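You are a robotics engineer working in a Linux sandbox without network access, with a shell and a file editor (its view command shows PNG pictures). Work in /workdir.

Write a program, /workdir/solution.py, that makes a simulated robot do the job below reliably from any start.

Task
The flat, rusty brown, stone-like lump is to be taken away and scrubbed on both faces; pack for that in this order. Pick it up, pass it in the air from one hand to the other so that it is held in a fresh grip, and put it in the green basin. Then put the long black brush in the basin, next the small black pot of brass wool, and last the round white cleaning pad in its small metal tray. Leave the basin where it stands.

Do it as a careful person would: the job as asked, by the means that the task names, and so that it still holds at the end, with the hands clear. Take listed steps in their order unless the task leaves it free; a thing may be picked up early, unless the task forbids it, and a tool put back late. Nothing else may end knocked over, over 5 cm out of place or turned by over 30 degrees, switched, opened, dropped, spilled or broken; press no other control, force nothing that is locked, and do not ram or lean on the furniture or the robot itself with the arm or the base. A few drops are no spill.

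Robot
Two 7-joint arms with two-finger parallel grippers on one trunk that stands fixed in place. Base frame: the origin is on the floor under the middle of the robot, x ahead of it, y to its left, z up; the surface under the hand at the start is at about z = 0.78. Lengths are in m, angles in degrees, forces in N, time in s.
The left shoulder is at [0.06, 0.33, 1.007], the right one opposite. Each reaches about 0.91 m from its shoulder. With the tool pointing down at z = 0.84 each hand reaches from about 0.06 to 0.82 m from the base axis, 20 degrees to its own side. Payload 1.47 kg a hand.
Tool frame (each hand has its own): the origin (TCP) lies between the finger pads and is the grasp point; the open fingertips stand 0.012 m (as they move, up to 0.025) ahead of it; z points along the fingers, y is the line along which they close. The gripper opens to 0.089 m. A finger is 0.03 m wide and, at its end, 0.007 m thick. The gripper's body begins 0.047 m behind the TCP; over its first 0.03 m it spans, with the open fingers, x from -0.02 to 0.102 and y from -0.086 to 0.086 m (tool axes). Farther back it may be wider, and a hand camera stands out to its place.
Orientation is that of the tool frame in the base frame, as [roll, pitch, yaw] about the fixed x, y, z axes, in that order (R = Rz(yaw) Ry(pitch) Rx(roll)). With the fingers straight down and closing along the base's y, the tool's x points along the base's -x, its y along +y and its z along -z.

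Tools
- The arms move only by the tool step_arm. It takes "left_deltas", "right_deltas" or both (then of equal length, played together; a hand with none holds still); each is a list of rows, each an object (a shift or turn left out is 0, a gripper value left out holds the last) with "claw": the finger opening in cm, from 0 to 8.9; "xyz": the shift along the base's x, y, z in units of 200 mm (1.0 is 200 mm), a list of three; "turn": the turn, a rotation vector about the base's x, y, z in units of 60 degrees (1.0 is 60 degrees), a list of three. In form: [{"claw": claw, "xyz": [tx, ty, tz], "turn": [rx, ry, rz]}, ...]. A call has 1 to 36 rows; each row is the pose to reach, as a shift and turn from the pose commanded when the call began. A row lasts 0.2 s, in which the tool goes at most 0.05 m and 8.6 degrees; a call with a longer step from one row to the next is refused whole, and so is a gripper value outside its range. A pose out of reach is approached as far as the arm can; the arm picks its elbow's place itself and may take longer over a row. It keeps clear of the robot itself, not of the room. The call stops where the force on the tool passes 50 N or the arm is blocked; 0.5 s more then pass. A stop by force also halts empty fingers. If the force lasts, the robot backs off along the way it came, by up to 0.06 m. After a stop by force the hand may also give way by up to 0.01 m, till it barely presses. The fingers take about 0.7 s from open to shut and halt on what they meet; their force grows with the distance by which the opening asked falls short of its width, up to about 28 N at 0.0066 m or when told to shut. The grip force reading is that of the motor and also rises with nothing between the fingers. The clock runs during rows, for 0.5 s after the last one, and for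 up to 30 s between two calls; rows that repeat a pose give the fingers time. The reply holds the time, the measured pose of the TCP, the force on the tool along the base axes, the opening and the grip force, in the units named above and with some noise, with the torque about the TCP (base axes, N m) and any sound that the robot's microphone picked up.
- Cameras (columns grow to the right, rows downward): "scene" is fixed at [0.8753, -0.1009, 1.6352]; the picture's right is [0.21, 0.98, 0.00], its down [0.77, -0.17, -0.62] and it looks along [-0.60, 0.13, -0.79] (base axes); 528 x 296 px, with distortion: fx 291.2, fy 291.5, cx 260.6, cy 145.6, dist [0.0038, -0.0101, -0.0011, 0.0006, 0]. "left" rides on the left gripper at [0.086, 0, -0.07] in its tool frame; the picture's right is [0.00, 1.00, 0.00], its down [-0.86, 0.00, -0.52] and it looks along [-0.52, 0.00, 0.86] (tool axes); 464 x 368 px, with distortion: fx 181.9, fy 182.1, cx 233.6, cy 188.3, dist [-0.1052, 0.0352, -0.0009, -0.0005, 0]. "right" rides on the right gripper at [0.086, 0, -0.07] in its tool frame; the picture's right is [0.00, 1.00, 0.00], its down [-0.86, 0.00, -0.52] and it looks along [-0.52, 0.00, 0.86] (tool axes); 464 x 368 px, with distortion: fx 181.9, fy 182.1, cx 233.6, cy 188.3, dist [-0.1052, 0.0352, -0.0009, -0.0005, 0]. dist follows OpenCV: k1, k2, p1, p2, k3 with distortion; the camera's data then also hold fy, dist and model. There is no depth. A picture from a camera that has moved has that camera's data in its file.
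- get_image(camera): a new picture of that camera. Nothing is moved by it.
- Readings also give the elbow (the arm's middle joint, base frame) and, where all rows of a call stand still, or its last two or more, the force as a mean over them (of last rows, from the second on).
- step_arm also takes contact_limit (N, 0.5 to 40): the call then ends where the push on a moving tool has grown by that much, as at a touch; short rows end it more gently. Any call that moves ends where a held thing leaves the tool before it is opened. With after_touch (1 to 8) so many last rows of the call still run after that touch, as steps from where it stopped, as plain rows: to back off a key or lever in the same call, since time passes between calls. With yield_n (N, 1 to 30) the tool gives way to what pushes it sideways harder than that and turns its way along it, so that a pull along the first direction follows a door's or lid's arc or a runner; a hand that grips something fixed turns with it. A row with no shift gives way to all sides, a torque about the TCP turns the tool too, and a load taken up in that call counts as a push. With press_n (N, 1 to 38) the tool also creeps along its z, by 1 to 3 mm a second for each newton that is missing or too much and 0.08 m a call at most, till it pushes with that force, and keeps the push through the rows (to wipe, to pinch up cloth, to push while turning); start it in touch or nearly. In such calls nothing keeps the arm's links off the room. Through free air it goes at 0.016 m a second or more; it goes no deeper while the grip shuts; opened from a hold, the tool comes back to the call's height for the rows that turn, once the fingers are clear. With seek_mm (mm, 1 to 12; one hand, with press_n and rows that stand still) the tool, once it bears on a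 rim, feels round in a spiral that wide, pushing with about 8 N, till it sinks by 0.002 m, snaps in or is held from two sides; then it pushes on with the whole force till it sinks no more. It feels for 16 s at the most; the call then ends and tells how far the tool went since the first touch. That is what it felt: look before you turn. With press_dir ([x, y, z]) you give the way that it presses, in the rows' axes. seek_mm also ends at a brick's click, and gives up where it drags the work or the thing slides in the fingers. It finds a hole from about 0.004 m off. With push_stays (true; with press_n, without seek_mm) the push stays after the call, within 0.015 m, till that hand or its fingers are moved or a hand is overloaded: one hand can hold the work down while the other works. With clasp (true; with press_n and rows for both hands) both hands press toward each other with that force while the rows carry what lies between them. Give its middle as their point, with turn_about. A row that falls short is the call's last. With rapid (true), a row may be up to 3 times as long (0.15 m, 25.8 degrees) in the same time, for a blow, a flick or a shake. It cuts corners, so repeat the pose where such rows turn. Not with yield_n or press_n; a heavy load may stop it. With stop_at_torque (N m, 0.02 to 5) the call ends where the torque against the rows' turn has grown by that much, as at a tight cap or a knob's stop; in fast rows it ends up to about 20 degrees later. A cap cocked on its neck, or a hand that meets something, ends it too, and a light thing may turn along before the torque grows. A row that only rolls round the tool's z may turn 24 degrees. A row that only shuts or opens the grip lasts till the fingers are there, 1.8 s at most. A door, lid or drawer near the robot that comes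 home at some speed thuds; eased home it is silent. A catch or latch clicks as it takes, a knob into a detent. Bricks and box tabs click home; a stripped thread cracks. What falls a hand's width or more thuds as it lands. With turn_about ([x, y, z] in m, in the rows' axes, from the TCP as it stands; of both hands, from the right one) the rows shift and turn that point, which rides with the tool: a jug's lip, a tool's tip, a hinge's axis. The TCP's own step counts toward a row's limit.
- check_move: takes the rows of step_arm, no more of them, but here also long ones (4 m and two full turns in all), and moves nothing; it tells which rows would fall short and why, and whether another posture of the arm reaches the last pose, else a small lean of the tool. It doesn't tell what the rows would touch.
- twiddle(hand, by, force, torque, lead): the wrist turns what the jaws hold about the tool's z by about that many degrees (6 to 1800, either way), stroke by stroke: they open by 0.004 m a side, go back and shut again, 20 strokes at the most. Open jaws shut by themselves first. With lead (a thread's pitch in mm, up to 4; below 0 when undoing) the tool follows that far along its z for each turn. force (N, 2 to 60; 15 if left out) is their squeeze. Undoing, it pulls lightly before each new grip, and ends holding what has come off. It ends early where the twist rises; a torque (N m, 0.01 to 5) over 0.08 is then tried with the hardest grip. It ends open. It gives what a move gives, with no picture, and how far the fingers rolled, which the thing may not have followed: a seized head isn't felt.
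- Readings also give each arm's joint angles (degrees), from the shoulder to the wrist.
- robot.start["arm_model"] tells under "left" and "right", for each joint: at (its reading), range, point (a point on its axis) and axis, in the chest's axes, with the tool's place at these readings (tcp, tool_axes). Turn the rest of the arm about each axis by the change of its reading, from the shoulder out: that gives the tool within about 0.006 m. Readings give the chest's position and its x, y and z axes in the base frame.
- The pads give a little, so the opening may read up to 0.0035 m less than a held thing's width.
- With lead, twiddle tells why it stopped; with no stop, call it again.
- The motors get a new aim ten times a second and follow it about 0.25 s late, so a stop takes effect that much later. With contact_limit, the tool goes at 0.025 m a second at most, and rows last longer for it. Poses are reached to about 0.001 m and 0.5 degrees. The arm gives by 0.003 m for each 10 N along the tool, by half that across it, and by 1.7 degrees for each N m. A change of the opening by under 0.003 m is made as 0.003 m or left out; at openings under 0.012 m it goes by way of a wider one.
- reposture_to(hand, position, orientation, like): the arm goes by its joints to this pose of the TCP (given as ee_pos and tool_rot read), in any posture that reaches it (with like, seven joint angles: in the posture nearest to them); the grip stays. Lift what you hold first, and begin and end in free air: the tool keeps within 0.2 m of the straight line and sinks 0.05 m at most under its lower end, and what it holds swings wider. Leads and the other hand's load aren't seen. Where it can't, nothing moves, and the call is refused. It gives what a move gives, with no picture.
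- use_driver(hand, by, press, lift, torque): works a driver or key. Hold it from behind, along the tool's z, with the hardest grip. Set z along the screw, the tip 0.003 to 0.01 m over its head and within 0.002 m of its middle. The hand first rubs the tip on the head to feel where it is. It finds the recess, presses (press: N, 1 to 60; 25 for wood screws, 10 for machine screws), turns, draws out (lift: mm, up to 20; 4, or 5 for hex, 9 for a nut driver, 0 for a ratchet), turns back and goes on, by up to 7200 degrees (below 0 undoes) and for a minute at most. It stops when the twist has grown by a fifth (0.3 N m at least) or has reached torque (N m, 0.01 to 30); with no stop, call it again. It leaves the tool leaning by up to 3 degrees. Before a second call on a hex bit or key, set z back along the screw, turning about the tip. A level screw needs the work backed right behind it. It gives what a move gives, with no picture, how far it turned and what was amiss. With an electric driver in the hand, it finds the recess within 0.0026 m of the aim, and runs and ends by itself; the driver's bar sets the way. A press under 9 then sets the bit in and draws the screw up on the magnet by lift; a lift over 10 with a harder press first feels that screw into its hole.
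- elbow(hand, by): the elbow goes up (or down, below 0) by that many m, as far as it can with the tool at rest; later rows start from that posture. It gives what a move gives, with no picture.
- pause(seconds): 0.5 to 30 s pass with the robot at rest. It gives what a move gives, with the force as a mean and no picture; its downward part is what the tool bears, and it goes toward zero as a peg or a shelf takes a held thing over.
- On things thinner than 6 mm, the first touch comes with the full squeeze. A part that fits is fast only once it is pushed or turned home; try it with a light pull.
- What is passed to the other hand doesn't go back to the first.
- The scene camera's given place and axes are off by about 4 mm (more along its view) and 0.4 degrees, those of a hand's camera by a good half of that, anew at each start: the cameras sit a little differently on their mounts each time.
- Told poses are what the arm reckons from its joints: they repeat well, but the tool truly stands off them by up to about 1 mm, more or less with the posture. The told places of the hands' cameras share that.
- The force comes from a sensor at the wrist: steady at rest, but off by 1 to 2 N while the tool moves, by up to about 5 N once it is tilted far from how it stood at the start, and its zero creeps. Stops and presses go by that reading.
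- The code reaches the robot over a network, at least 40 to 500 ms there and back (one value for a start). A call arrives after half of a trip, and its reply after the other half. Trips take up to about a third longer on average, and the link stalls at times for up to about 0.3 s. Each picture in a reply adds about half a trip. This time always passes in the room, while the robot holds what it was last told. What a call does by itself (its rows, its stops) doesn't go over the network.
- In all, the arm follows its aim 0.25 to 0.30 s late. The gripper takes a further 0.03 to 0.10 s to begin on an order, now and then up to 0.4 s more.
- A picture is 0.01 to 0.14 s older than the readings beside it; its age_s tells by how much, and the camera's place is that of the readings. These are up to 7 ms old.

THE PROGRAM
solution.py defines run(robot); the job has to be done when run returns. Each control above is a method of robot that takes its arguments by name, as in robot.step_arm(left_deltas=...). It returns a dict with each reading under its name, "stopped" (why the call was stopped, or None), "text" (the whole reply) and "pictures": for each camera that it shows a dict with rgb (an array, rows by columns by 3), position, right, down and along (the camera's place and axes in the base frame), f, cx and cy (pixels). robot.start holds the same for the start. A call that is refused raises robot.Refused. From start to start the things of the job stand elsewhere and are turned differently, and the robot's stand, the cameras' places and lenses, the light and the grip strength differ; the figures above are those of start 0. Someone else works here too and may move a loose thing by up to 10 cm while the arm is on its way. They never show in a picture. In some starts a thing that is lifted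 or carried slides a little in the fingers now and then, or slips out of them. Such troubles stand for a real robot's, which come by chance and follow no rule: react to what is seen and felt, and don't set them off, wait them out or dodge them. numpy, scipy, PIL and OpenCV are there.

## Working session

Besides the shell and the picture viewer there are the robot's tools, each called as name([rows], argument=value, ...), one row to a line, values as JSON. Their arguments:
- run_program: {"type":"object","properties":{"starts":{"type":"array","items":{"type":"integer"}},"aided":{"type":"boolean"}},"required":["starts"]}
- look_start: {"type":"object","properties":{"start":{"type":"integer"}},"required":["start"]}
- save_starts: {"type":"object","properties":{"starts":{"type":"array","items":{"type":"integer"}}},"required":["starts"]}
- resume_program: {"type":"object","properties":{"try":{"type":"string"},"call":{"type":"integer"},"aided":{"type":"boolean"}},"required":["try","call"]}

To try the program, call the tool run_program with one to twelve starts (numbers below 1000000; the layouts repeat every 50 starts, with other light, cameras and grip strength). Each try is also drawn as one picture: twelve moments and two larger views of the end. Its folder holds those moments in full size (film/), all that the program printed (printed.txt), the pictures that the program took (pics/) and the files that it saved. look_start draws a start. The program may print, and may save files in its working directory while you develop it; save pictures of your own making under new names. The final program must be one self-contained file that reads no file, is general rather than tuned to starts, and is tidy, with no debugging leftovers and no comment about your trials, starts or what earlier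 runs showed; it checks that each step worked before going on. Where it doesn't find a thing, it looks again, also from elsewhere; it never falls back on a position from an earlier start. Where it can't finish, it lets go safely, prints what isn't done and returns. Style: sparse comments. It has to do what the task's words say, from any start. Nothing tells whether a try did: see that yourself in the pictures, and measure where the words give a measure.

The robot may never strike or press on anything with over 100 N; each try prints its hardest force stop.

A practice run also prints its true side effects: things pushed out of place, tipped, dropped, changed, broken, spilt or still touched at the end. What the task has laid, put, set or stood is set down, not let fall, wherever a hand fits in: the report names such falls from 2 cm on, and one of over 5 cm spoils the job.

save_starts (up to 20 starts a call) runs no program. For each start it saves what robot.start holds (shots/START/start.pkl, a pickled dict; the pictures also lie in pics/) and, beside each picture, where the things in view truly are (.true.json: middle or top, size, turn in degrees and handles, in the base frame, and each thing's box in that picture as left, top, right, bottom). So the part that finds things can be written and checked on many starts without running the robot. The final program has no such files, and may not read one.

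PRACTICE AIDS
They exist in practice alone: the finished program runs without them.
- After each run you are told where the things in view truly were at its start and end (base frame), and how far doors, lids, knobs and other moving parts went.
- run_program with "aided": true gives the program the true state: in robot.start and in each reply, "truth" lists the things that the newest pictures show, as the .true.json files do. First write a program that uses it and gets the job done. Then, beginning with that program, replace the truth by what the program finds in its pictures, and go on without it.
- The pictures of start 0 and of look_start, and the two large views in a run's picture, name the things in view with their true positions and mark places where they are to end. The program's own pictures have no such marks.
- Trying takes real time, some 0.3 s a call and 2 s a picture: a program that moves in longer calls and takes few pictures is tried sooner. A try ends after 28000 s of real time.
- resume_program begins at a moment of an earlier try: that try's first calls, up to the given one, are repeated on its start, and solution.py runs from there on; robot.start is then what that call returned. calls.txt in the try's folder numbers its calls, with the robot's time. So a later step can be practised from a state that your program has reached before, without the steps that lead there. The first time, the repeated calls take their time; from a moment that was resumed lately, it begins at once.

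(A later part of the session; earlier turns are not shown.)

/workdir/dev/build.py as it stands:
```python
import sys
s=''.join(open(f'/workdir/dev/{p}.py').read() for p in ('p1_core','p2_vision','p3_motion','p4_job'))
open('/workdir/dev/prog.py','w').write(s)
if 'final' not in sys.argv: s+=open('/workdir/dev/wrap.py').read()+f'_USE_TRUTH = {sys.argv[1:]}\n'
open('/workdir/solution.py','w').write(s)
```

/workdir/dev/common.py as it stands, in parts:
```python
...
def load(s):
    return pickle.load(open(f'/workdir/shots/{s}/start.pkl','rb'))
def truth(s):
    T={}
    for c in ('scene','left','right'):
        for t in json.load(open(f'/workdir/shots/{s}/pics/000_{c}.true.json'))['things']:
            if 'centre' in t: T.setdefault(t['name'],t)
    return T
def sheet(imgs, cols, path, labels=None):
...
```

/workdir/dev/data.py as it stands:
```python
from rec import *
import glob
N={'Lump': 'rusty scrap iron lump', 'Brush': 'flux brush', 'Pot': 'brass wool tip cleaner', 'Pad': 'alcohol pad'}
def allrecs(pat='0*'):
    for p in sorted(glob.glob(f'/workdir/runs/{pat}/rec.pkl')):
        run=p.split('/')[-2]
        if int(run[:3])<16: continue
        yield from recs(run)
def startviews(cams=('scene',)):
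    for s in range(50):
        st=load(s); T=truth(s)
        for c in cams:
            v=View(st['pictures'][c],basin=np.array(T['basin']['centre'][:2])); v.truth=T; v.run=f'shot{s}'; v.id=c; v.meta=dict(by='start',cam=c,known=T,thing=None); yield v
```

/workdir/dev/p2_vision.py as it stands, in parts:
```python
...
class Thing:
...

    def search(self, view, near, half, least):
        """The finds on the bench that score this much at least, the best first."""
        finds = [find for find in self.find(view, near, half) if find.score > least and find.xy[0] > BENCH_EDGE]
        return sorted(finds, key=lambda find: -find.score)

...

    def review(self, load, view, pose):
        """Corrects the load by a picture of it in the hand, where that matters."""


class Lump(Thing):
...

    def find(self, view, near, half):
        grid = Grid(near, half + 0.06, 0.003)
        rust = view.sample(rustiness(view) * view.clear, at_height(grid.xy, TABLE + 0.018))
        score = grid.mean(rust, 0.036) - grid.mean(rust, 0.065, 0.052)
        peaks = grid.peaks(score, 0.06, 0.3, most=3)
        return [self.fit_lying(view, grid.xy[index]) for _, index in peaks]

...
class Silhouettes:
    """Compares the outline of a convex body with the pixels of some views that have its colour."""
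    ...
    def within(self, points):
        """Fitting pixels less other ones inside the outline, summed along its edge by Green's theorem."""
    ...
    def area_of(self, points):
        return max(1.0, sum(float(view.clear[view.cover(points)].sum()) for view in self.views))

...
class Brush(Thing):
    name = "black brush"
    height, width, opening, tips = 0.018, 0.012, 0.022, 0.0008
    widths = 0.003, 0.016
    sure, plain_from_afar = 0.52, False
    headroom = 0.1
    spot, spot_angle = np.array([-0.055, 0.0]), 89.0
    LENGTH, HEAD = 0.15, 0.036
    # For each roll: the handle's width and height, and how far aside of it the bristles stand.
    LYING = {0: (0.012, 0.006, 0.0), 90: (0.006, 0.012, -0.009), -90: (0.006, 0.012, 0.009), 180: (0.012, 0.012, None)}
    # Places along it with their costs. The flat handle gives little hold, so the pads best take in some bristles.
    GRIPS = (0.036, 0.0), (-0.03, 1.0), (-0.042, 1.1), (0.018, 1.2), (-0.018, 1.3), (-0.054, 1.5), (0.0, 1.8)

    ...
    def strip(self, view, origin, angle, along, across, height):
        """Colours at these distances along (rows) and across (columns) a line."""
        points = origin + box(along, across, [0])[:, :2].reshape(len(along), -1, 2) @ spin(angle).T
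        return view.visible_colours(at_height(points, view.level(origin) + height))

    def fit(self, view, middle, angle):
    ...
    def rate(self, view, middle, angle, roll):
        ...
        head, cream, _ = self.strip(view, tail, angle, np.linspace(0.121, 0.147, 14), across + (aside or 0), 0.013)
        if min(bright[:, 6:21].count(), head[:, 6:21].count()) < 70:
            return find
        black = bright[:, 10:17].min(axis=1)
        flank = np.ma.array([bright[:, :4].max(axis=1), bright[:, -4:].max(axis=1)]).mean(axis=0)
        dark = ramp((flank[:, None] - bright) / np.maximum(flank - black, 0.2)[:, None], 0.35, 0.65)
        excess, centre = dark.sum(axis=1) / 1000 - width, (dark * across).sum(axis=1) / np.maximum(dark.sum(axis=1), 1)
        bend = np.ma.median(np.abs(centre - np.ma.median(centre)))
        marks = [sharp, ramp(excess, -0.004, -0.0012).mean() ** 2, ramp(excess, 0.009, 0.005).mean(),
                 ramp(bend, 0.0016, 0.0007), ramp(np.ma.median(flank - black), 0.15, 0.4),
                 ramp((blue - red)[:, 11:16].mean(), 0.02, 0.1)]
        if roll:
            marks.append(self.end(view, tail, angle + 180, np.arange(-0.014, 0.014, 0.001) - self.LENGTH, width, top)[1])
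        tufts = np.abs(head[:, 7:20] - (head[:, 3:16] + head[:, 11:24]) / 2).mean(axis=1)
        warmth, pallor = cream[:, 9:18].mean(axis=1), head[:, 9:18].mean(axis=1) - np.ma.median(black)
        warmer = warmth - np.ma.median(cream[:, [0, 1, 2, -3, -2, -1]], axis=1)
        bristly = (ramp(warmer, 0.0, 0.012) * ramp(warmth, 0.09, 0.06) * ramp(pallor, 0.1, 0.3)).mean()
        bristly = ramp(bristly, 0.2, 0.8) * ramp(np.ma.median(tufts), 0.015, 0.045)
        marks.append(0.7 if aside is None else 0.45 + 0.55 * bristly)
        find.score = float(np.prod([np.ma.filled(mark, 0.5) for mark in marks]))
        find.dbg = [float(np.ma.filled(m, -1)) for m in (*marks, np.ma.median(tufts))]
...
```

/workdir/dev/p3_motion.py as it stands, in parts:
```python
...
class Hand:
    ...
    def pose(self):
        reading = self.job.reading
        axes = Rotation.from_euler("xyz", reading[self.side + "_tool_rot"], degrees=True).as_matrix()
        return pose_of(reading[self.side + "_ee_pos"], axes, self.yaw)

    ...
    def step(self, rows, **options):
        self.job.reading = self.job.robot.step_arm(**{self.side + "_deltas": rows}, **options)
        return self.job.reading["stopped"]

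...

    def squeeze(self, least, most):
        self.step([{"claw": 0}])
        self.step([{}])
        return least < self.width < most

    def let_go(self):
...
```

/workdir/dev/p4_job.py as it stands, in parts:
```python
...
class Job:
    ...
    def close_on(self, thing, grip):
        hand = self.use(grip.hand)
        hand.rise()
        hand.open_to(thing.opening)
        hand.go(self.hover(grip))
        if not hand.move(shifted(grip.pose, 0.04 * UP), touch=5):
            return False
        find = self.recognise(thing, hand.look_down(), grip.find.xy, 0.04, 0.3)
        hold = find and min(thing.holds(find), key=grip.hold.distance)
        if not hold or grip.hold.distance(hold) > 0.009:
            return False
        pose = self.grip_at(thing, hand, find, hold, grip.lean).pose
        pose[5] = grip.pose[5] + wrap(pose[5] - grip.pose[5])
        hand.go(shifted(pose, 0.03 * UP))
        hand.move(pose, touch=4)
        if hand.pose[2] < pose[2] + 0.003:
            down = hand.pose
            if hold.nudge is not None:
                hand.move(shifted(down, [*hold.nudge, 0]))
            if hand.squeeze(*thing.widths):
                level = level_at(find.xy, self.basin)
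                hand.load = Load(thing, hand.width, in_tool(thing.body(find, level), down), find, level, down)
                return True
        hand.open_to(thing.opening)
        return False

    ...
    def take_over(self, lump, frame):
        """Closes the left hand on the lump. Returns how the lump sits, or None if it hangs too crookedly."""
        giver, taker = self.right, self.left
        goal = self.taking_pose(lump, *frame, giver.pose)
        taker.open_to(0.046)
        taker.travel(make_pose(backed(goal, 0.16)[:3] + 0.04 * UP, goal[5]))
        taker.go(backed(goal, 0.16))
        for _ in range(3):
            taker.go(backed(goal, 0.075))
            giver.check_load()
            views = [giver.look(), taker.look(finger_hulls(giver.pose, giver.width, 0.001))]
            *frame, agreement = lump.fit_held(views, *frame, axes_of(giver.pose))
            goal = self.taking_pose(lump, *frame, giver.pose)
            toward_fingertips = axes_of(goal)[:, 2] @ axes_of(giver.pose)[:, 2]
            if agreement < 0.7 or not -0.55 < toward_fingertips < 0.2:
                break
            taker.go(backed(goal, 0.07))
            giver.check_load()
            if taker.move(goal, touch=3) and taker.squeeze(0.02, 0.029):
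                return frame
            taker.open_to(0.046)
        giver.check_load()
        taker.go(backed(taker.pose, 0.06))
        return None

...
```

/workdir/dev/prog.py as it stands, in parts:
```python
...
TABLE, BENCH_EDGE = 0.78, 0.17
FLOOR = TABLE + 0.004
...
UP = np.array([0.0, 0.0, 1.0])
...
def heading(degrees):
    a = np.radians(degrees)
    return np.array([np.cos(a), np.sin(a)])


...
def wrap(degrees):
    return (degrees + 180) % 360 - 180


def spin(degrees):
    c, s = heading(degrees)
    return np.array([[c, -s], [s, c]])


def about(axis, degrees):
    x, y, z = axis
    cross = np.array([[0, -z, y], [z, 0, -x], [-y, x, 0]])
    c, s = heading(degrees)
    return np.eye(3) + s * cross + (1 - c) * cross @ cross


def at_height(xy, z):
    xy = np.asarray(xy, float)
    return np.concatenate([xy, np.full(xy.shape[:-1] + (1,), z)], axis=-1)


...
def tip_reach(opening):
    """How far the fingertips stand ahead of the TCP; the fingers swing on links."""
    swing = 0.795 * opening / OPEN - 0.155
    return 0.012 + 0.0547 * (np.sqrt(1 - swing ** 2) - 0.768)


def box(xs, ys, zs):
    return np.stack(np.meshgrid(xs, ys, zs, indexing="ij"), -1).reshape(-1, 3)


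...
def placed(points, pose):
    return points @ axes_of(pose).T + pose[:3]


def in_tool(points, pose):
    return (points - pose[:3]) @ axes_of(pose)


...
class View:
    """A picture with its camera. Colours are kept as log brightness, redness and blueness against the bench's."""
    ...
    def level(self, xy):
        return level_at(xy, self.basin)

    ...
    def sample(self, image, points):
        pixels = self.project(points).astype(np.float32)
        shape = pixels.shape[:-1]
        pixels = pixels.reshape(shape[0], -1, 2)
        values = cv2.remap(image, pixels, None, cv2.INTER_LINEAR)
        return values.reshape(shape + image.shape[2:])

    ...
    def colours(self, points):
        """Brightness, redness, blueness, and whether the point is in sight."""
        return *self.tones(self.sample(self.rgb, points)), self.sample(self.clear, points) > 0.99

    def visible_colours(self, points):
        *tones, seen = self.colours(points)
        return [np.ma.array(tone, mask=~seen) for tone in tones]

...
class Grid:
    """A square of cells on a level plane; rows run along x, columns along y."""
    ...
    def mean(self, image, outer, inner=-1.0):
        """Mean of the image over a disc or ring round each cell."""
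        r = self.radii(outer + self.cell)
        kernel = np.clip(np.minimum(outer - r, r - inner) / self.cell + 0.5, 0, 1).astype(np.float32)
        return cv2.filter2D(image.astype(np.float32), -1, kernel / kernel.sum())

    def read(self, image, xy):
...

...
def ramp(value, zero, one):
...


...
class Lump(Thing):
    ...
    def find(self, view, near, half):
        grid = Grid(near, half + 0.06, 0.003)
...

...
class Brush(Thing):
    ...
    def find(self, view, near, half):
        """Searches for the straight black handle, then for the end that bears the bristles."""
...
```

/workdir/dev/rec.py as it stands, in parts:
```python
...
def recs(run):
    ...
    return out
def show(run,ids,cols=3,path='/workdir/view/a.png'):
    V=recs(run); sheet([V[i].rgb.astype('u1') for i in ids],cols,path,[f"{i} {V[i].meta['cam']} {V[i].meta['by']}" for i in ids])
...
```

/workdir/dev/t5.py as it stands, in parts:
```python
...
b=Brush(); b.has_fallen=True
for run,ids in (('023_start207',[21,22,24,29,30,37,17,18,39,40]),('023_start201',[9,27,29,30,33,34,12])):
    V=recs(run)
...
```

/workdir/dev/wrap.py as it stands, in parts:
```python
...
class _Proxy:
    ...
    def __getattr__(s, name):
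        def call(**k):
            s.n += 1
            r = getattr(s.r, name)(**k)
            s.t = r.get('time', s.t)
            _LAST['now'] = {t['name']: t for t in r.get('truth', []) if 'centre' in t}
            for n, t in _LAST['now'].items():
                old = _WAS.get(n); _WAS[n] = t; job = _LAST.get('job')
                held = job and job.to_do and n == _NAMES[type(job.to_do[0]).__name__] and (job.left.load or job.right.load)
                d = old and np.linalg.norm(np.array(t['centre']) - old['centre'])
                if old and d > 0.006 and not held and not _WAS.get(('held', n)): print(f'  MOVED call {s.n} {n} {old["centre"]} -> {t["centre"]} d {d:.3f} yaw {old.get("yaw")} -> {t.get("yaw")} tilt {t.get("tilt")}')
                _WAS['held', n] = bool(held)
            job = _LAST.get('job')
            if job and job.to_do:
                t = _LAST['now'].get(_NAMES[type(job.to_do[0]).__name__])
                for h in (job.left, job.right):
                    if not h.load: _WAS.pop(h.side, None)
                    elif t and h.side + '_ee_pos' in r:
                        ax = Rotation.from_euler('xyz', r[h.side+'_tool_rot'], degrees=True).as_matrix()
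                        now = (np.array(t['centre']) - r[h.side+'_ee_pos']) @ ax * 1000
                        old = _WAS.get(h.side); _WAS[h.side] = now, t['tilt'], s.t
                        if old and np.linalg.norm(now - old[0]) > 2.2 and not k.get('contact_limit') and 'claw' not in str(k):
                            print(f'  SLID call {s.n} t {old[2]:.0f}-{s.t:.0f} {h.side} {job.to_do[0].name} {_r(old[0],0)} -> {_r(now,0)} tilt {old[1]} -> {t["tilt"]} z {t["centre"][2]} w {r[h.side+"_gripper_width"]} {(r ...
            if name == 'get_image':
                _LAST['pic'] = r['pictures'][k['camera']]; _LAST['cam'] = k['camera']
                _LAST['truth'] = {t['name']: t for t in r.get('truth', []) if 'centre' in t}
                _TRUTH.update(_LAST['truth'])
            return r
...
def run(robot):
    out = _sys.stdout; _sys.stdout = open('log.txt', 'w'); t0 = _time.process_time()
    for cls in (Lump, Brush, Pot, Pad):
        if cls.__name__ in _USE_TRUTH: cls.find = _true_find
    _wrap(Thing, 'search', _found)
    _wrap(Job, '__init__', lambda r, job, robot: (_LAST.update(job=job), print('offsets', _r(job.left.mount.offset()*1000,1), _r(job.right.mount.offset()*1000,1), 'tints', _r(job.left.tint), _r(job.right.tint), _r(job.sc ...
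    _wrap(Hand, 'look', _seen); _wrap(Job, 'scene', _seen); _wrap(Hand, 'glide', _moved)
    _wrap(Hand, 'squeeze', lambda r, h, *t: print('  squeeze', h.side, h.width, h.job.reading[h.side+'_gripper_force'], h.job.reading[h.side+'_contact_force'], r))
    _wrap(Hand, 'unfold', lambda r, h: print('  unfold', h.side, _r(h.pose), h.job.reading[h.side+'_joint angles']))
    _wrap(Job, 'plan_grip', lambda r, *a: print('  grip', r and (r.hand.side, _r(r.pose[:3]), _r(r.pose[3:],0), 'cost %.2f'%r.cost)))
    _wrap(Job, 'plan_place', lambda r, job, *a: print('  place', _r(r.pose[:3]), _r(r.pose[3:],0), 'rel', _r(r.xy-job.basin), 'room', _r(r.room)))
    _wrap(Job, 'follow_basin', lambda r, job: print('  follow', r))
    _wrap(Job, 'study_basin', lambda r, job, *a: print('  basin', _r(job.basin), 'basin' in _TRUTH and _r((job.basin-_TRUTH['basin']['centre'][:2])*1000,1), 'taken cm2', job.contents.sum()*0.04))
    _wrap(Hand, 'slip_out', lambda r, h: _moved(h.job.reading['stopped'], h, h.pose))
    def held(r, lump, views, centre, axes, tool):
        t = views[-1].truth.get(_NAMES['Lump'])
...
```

```bash
cd /workdir/dev && cat > t6.py <<'E'
from data import *
b=Brush(); b.has_fallen=True
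rate=Brush.rate
def r2(self,view,middle,angle,roll):
    f=rate(self,view,middle,angle,roll)
    if np.linalg.norm(middle-near)<.02: print('    %.2f'%f.score,((middle-near)@spin(t['yaw'])*1000).round(),((f.xy-near)@spin(t['yaw'])*1000).round(),round(f.angle),f.roll,np.round(getattr(f,'dbg',0),2).tolist())
    return f
Brush.rate=r2
I=[]
for run,ids in (('023_start207',[21,24]),('023_start201',[30])):
    V=recs(run)
    for i in ids:
        v=V[i]; t=v.truth.get(N['Brush']) or v.meta['known'][N['Brush']]
        near=np.array(t['centre'][:2]); print(i,t)
        b.find(v,near,.1)
        g=box(np.arange(-100,100)/1000,np.arange(-40,40)/1000,[0])[:,:2].reshape(200,80,2)@spin(t['yaw']).T+near
        P=at_height(g,.79)
        I.append(cv2.resize(v.sample(v.rgb,P),None,fx=3,fy=3).astype('u1'))
        br,red,bl,_=v.colours(P)
        for x in ((br-3)/2.5,(red+.8)/1.2): I.append(cv2.resize(np.clip(x*255,0,255),None,fx=3,fy=3).astype('u1'))
sheet(I,9,'/workdir/view/a.png')
E
python t6.py
```

```text
21 {'name': 'flux brush', 'centre': [0.364, 0.17, 0.79], 'size': [0.15, 0.012, 0.018], 'yaw': -134.0, 'tilt': 90, 'foot_top_z': [0.784, 0.796]}
    0.14 [-16.  -5.] [-30.  -6.] 51 0 [1.0, 0.29, 1.0, 1.0, 1.0, 1.0, 0.47, 0.02]
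    0.29 [-16.  -5.] [-1. -4.] 231 0 [1.0, 0.29, 1.0, 1.0, 1.0, 1.0, 1.0, 0.29]
    0.00 [-15.  -6.] [-2. -6.] 46 90 [1.0, 0.94, 0.97, 0.0, 1.0, 1.0, 1.0, 0.96, 0.1]
    0.00 [-15.  -6.] [-0. -6.] 226 90 [1.0, 1.0, 0.99, 0.0, 1.0, 1.0, 1.0, 0.45, 0.05]
    0.00 [-15.  -6.] [-2. -6.] 46 -90 [1.0, 0.94, 0.97, 0.0, 1.0, 1.0, 1.0, 0.45, 0.05]
    0.00 [-15.  -6.] [-0. -6.] 226 -90 [1.0, 1.0, 0.99, 0.0, 1.0, 1.0, 1.0, 1.0, 0.23]
    0.13 [-16.  -5.] [-33.  -7.] 52 180 [1.0, 0.35, 1.0, 1.0, 1.0, 1.0, 0.55, 0.7, 0.02]
    0.03 [-16.  -5.] [-1. -3.] 232 180 [1.0, 0.33, 1.0, 1.0, 1.0, 1.0, 0.12, 0.7, 0.27]
24 {'name': 'flux brush', 'centre': [0.364, 0.17, 0.79], 'size': [0.15, 0.012, 0.018], 'yaw': -134.0, 'tilt': 90, 'foot_top_z': [0.784, 0.796]}
    0.17 [-17.  -5.] [-30.  -6.] 52 0 [1.0, 0.42, 1.0, 0.84, 1.0, 1.0, 0.47, 0.02]
    0.28 [-17.  -5.] [ 1. -3.] 232 0 [0.98, 0.45, 1.0, 0.64, 1.0, 1.0, 1.0, 0.26]
    0.00 [-17.  -6.] [-2. -5.] 47 90 [1.0, 0.95, 0.94, 0.0, 1.0, 1.0, 1.0, 0.68, 0.07]
    0.08 [-17.  -6.] [-1. -5.] 227 90 [1.0, 1.0, 0.96, 0.19, 1.0, 1.0, 1.0, 0.45, 0.08]
    0.00 [-17.  -6.] [-2. -5.] 47 -90 [1.0, 0.95, 0.94, 0.0, 1.0, 1.0, 1.0, 0.45, 0.06]
    0.18 [-17.  -6.] [-1. -5.] 227 -90 [1.0, 1.0, 0.96, 0.19, 1.0, 1.0, 1.0, 1.0, 0.25]
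    0.07 [-17.  -4.] [-33.  -6.] 52 180 [1.0, 0.47, 1.0, 0.77, 1.0, 1.0, 0.29, 0.7, 0.01]
    0.02 [-17.  -4.] [ 2. -2.] 232 180 [1.0, 0.44, 1.0, 0.64, 1.0, 1.0, 0.11, 0.7, 0.23]
30 {'name': 'flux brush', 'centre': [0.328, -0.221, 0.805], 'size': [0.15, 0.012, 0.018], 'yaw': 135.0, 'tilt': 97, 'foot_top_z': [0.779, 0.831]}
    0.02 [-13.  -8.] [ 3. -9.] 130 0 [1.0, 0.27, 1.0, 0.23, 1.0, 0.56, 0.45, 0.22]
    0.01 [-13.  -8.] [-22.  -7.] 310 0 [0.58, 0.29, 1.0, 0.69, 1.0, 0.28, 0.45, 0.02]
    0.00 [-13.  -6.] [ 2. -7.] 130 90 0
    0.00 [-13.  -6.] [-28.  -4.] 310 90 [0.92, 0.97, 0.96, 0.44, 1.0, 1.0, 0.0, 0.45, 0.01]
    0.00 [-13.  -6.] [ 2. -7.] 130 -90 [1.0, 0.97, 0.96, 0.52, 1.0, 1.0, 0.0, 0.86, 0.22]
    0.00 [-13.  -6.] [-28.  -4.] 310 -90 [0.92, 0.97, 0.96, 0.44, 1.0, 1.0, 0.0, 0.45, 0.02]
    0.04 [-13.  -7.] [ 1. -7.] 136 180 [1.0, 0.34, 1.0, 0.35, 1.0, 0.54, 1.0, 0.7, 0.21]
    0.17 [-13.  -7.] [-5. -7.] 316 180 [1.0, 0.3, 1.0, 0.82, 1.0, 1.0, 1.0, 0.7, 0.14]
```

View /workdir/view/a.png

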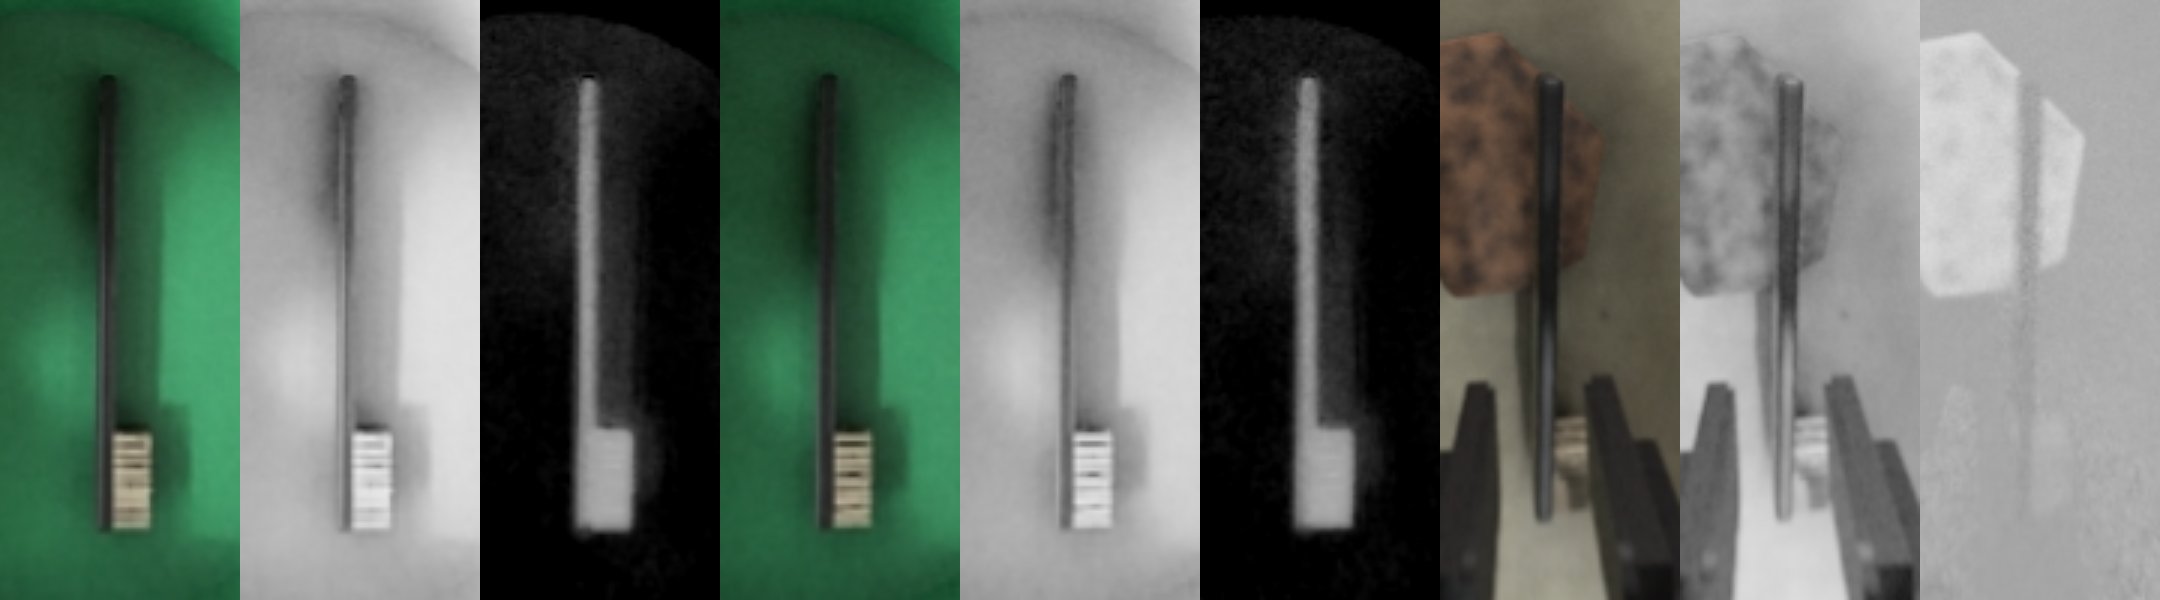

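```bash
cd /workdir/dev && python - <<'E'
import re
s=open('p2_vision.py').read()
old=s[s.index("    def review(self, load, view, pose):\n        \"\"\"Notes how far"):s.index("    def find(self, view, near, half):\n        \"\"\"Searches for the straight")]
new='''    def fits(self, width):
        return 0.0045 < width < 0.0072 or 0.0095 < width < 0.016

    def review(self, load, view, pose):
        """Notes how far its tail has swung down between the pads, from its outline against the basin."""
        width, top, _ = self.LYING[load.find.roll]
        if (load.find.xy - load.pose[:2]) @ heading(load.pose[5]) < 0.01:
            return
        handle = box([-self.LENGTH / 2, self.LENGTH / 2], [-width / 2, width / 2], [0, top])
        handle = in_tool(handle @ about(UP, load.pose[5]).T + at_height(load.find.xy, load.level), load.pose)
        pivot = np.array([0, 0, tip_reach(width)])
        match = Silhouettes([view], not_basin)
        area = match.area_of(placed(handle, pose))

        def fit(swing):
            return match.within(placed((handle - pivot) @ about([0, 1, 0], swing) + pivot, pose)) / area - swing / 2000

        swing = max(range(0, 91, 5), key=fit)
        load.swing = swing if swing > 30 else 0

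    def shades(self, view, points, level):
        """Like View.colours; in the basin, lack of colour stands in for darkness, since shadows are green there."""
        bright, red, blue, seen = view.colours(points)
        return 2 * np.abs(blue - red - 0.1) if level == FLOOR else bright, red, blue, seen

'''
s=s.replace(old,new)
s=s.replace("    widths = 0.003, 0.016\n","")
s=s.replace('''    def search(self, view, near, half, least):''','''    def fits(self, width):
        """Whether jaws that stand this far apart have it between them."""
        return self.widths[0] < width < self.widths[1]

    def search(self, view, near, half, least):''')
open('p2_vision.py','w').write(s)
s=open('p3_motion.py').read()
s=s.replace('''    def squeeze(self, least, most):
        self.step([{"claw": 0}])
        self.step([{}])
        return least < self.width < most
''','''    def squeeze(self):
        self.step([{"claw": 0}])
        self.step([{}])
        return self.width
''')
open('p3_motion.py','w').write(s)
s=open('p4_job.py').read()
s=s.replace("if hand.squeeze(*thing.widths):","if thing.fits(hand.squeeze()):")
s=s.replace("taker.squeeze(0.02, 0.029)","0.02 < taker.squeeze() < 0.029")
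open('p4_job.py','w').write(s)
E
cat > t7.py <<'E'
from data import *
I=[]
for run,ids in (('023_start207',[20,21,23]),('019_start102',None),('019_start112',None),('018_start4',None)):
    V=recs(run)
    if ids is None: ids=[v.id for v in V if v.meta['by']=='study_basin' and v.meta['thing']=='Brush'][-1:]
    for i in ids:
        v=V[i]; g=Grid(v.basin,.13,.001); P=at_height(g.xy,.79)
        br,red,bl,_=v.colours(P)
        I.append(v.sample(v.rgb,P).astype('u1'))
        for x in (2*np.abs(bl-red-.1)/2,): I.append(np.clip(x*255,0,255).astype('u1'))
        t=v.truth[N['Brush']]; c=np.array(t['centre'][:2]); p=at_height(c+np.outer(np.linspace(-.06,.03,10),heading(t['yaw'])),.79)[None]
        print(run,i,[np.round(np.median(x),2) for x in v.colours(p)[:3]])
sheet(I,6,'/workdir/view/a.png')
E
python build.py; python t7.py
```

```text
023_start207 20 [np.float32(4.42), np.float64(-0.57), np.float64(-0.14)]
023_start207 21 [np.float32(4.38), np.float64(-0.53), np.float64(-0.13)]
023_start207 23 [np.float32(3.59), np.float64(-0.73), np.float64(-0.19)]
019_start102 13 [np.float32(3.65), np.float64(-0.17), np.float64(0.05)]
019_start112 13 [np.float32(3.6), np.float64(-0.37), np.float64(-0.05)]
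018_start4 17 [np.float32(3.93), np.float64(-0.12), np.float64(0.08)]
```

View /workdir/view/a.png

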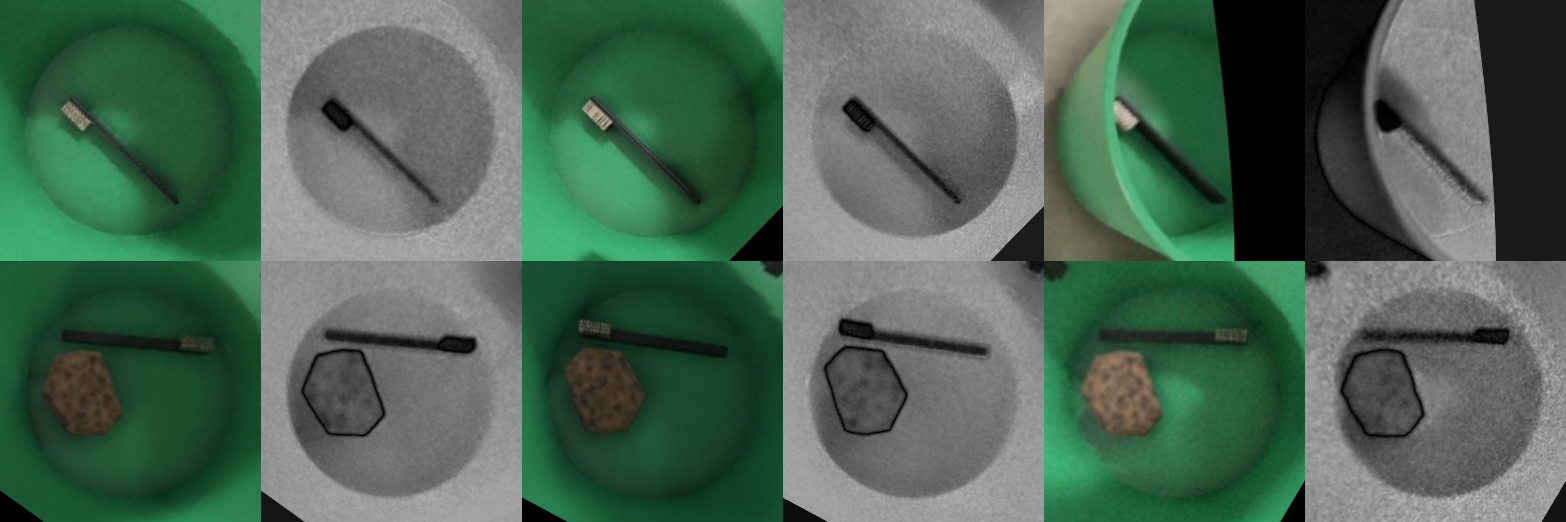

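```bash
cd /workdir/dev && python - <<'E'
s=open('p2_vision.py').read()
old=s[s.index("    def shades(self"):s.index("    def find(self, view, near, half):\n        \"\"\"Searches for the straight")]
s=s.replace(old,'')
s=s.replace('''        return view.visible_colours(at_height(points, view.level(origin) + height))
''','''        bright, red, blue = view.visible_colours(at_height(points, view.level(origin) + height))
        if view.level(origin) == FLOOR:
            bright = bright + 1.5 * np.abs(blue - red - 0.1)  # shadows in the basin keep its colour, the handle has none
        return bright, red, blue
''')
open('p2_vision.py','w').write(s)
E
python build.py; python t5.py | head -18; cat > t8.py <<'E'
from data import *
b=Brush(); b.has_fallen=True
R=[]
for v in allrecs('01[89]*'):
    t=v.truth.get(N['Brush'])
    if v.meta['by']=='study_basin' and v.meta['thing']=='Brush' and t and t['foot_top_z'][0]<.786:
        F=b.search(v,v.basin,.1,-1); f=F[0]
        R.append((round(f.score,2),v.run,v.id,((f.xy-t['centre'][:2])*1000).round().tolist(),round(wrap(f.angle-t['yaw'])),f.roll,np.round(f.dbg,2).tolist()))
for r in sorted(R): print(r)
E
python t8.py
```

```text
207 21 look_closely -134.0 90 5
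    0.63 [-1.  5.] 45 -90 [1.0, 0.84, 0.94, 0.94, 1.0, 1.0, 1.0, 0.84, 0.08]
    0.43 [-1.  5.] 46 -90 [1.0, 0.84, 0.95, 0.82, 1.0, 1.0, 1.0, 0.66, 0.08]
207 22 survey -134.0 90 6
    0.00 [207.  75.] -5 0 [0.17, 0.01, 1.0, 1.0, 1.0, 1.0, 0.64, 0.13]
    0.00 [209.  26.] 5 0 [1.0, 0.22, 0.91, 0.36, 0.45, 0.0, 0.45, 0.02]
207 24 look_closely -134.0 90 4
    0.45 [-4.  4.] 227 -90 [1.0, 1.0, 0.97, 0.47, 1.0, 1.0, 1.0, 1.0, 0.25]
    0.02 [10. 24.] 221 0 [0.53, 0.47, 0.95, 0.19, 1.0, 1.0, 0.45, 0.14]
207 29 look_closely -134.0 90 5
    0.37 [-2.  5.] 45 90 [1.0, 0.89, 0.94, 1.0, 1.0, 1.0, 1.0, 0.45, 0.14]
    0.16 [11. 17.] 227 -90 [1.0, 0.78, 0.94, 0.88, 1.0, 1.0, 0.32, 0.79, 0.12]
207 30 look_closely -134.0 90 5
    0.44 [-2.  6.] 47 90 [1.0, 0.92, 0.96, 0.5, 1.0, 1.0, 1.0, 1.0, 0.15]
    0.36 [-2.  5.] 45 90 [1.0, 0.95, 0.95, 0.88, 1.0, 1.0, 1.0, 0.45, 0.11]
207 37 look_closely -134.0 90 5
    0.46 [-2.  5.] 47 90 [1.0, 0.99, 0.95, 0.68, 1.0, 1.0, 1.0, 0.71, 0.13]
    0.05 [ 8. 22.] 222 0 [1.0, 0.25, 1.0, 0.48, 1.0, 1.0, 0.45, 0.15]
(0.99, '018_start4', 17, [2.0, 4.0], -1, 0, [1.0, 0.99, 1.0, 1.0, 1.0, 1.0, 1.0, 0.24])
(0.99, '019_start111', 13, [1.0, -3.0], 1, 0, [1.0, 0.99, 1.0, 1.0, 1.0, 1.0, 1.0, 0.23])
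(1.0, '018_start44', 13, [3.0, -1.0], 0, 0, [1.0, 1.0, 1.0, 1.0, 1.0, 1.0, 1.0, 0.24])
(1.0, '018_start9', 15, [3.0, -0.0], 0, 0, [1.0, 1.0, 1.0, 1.0, 1.0, 1.0, 1.0, 0.17])
(1.0, '019_start101', 13, [3.0, 1.0], -1, 0, [1.0, 1.0, 1.0, 1.0, 1.0, 1.0, 1.0, 0.22])
(1.0, '019_start102', 13, [3.0, 2.0], 1, 0, [1.0, 1.0, 1.0, 1.0, 1.0, 1.0, 1.0, 0.22])
(1.0, '019_start103', 19, [3.0, -0.0], 0, 0, [1.0, 1.0, 1.0, 1.0, 1.0, 1.0, 1.0, 0.23])
(1.0, '019_start105', 17, [1.0, -0.0], 0, 0, [1.0, 1.0, 1.0, 1.0, 1.0, 1.0, 1.0, 0.19])
(1.0, '019_start106', 13, [3.0, -0.0], 0, 0, [1.0, 1.0, 1.0, 1.0, 1.0, 1.0, 1.0, 0.26])
(1.0, '019_start107', 20, [3.0, 1.0], 0, 0, [1.0, 1.0, 1.0, 1.0, 1.0, 1.0, 1.0, 0.22])
(1.0, '019_start108', 13, [3.0, 1.0], 0, 0, [1.0, 1.0, 1.0, 1.0, 1.0, 1.0, 1.0, 0.17])
(1.0, '019_start110', 13, [2.0, -0.0], 0, 0, [1.0, 1.0, 1.0, 1.0, 1.0, 1.0, 1.0, 0.2])
(1.0, '019_start112', 13, [4.0, -2.0], 0, 0, [1.0, 1.0, 1.0, 1.0, 1.0, 1.0, 1.0, 0.29])
(1.0, '019_start113', 13, [2.0, 0.0], 0, 0, [1.0, 1.0, 1.0, 1.0, 1.0, 1.0, 1.0, 0.2])
(1.0, '019_start114', 16, [2.0, 1.0], -1, 0, [1.0, 1.0, 1.0, 1.0, 1.0, 1.0, 1.0, 0.18])
```

```bash
cd /workdir/dev && python - <<'E'
s=open('p2_vision.py').read()
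s=s.replace('''        bright, red, blue = view.visible_colours(at_height(points, view.level(origin) + height))
        if view.level(origin) == FLOOR:
            bright = bright + 1.5 * np.abs(blue - red - 0.1)  # shadows in the basin keep its colour, the handle has none
        return bright, red, blue
''','''        return view.visible_colours(at_height(points, view.level(origin) + height))
''')
s=s.replace('''        marks = [sharp, ramp(excess, -0.004, -0.0012).mean() ** 2, ramp(excess, 0.009, 0.005).mean(),
                 ramp(bend, 0.0016, 0.0007), ramp(np.ma.median(flank - black), 0.15, 0.4),
                 ramp((blue - red)[:, 11:16].mean(), 0.02, 0.1)]
''','''        marks = [sharp, ramp(excess, -0.004, -0.0012).mean() ** 2, ramp(excess, 0.009, 0.005).mean(),
                 ramp(np.ma.median(flank - black), 0.15, 0.4), ramp((blue - red)[:, 11:16].mean(), 0.02, 0.1)]
        if view.level(middle) == TABLE:
            marks.append(ramp(bend, 0.0016, 0.0007))
''')
open('p2_vision.py','w').write(s)
s=open('wrap.py').read()
s=s.replace("lambda r, h, *t: print('  squeeze', h.side, h.width, h.job.reading[h.side+'_gripper_force'], h.job.reading[h.side+'_contact_force'], r)","lambda r, h: print('  squeeze', h.side, h.width, h.job.reading[h.side+'_gripper_force'], h.job.reading[h.side+'_contact_force'])")
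s=s.replace("if old and d > 0.006 and not held","if old and d > 0.006 and 'offcut' not in n[-6:] + ('' if n[0] == 'i' else 'x') and not held" ) if False else s
s=s.replace("if old and d > 0.006 and not held","if old and d > 0.006 and n != 'insulation offcut' and not held")
open('wrap.py','w').write(s)
E
python build.py; python t5.py | head -18
```

```text
207 21 look_closely -134.0 90 5
    0.99 [-4.  5.] 226 -90 [1.0, 1.0, 0.99, 1.0, 1.0, 1.0, 1.0, 0.23]
    0.83 [-3.  6.] 46 90 [1.0, 0.85, 0.98, 1.0, 1.0, 1.0, 1.0, 0.09]
207 22 survey -134.0 90 6
    0.00 [207.  75.] -5 0 [0.17, 0.01, 1.0, 1.0, 1.0, 1.0, 0.64, 0.13]
    0.00 [209.  26.] 5 0 [1.0, 0.22, 0.91, 0.45, 0.0, 0.36, 0.45, 0.02]
207 24 look_closely -134.0 90 4
    0.96 [-3.  4.] 227 -90 [1.0, 1.0, 0.96, 1.0, 1.0, 1.0, 1.0, 0.25]
    0.17 [-1. 11.] 64 0 [0.77, 0.49, 0.97, 1.0, 1.0, 0.45, 0.02]
207 29 look_closely -134.0 90 5
    0.84 [-3.  3.] 228 -90 [1.0, 0.94, 0.99, 1.0, 1.0, 0.9, 1.0, 0.24]
    0.08 [13. 20.] 226 -90 [0.4, 0.63, 1.0, 1.0, 1.0, 0.32, 1.0, 0.08]
207 30 look_closely -134.0 90 5
    1.00 [-3.  5.] 227 -90 [1.0, 1.0, 1.0, 1.0, 1.0, 1.0, 1.0, 0.26]
    0.87 [-2.  6.] 47 90 [1.0, 0.94, 0.98, 1.0, 1.0, 1.0, 0.94, 0.1]
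207 37 look_closely -134.0 90 5
    0.80 [-4.  3.] 227 -90 [1.0, 0.99, 0.98, 1.0, 1.0, 0.82, 1.0, 0.24]
    0.22 [-1. 11.] 67 0 [0.95, 0.55, 0.95, 1.0, 1.0, 0.45, 0.01]
```

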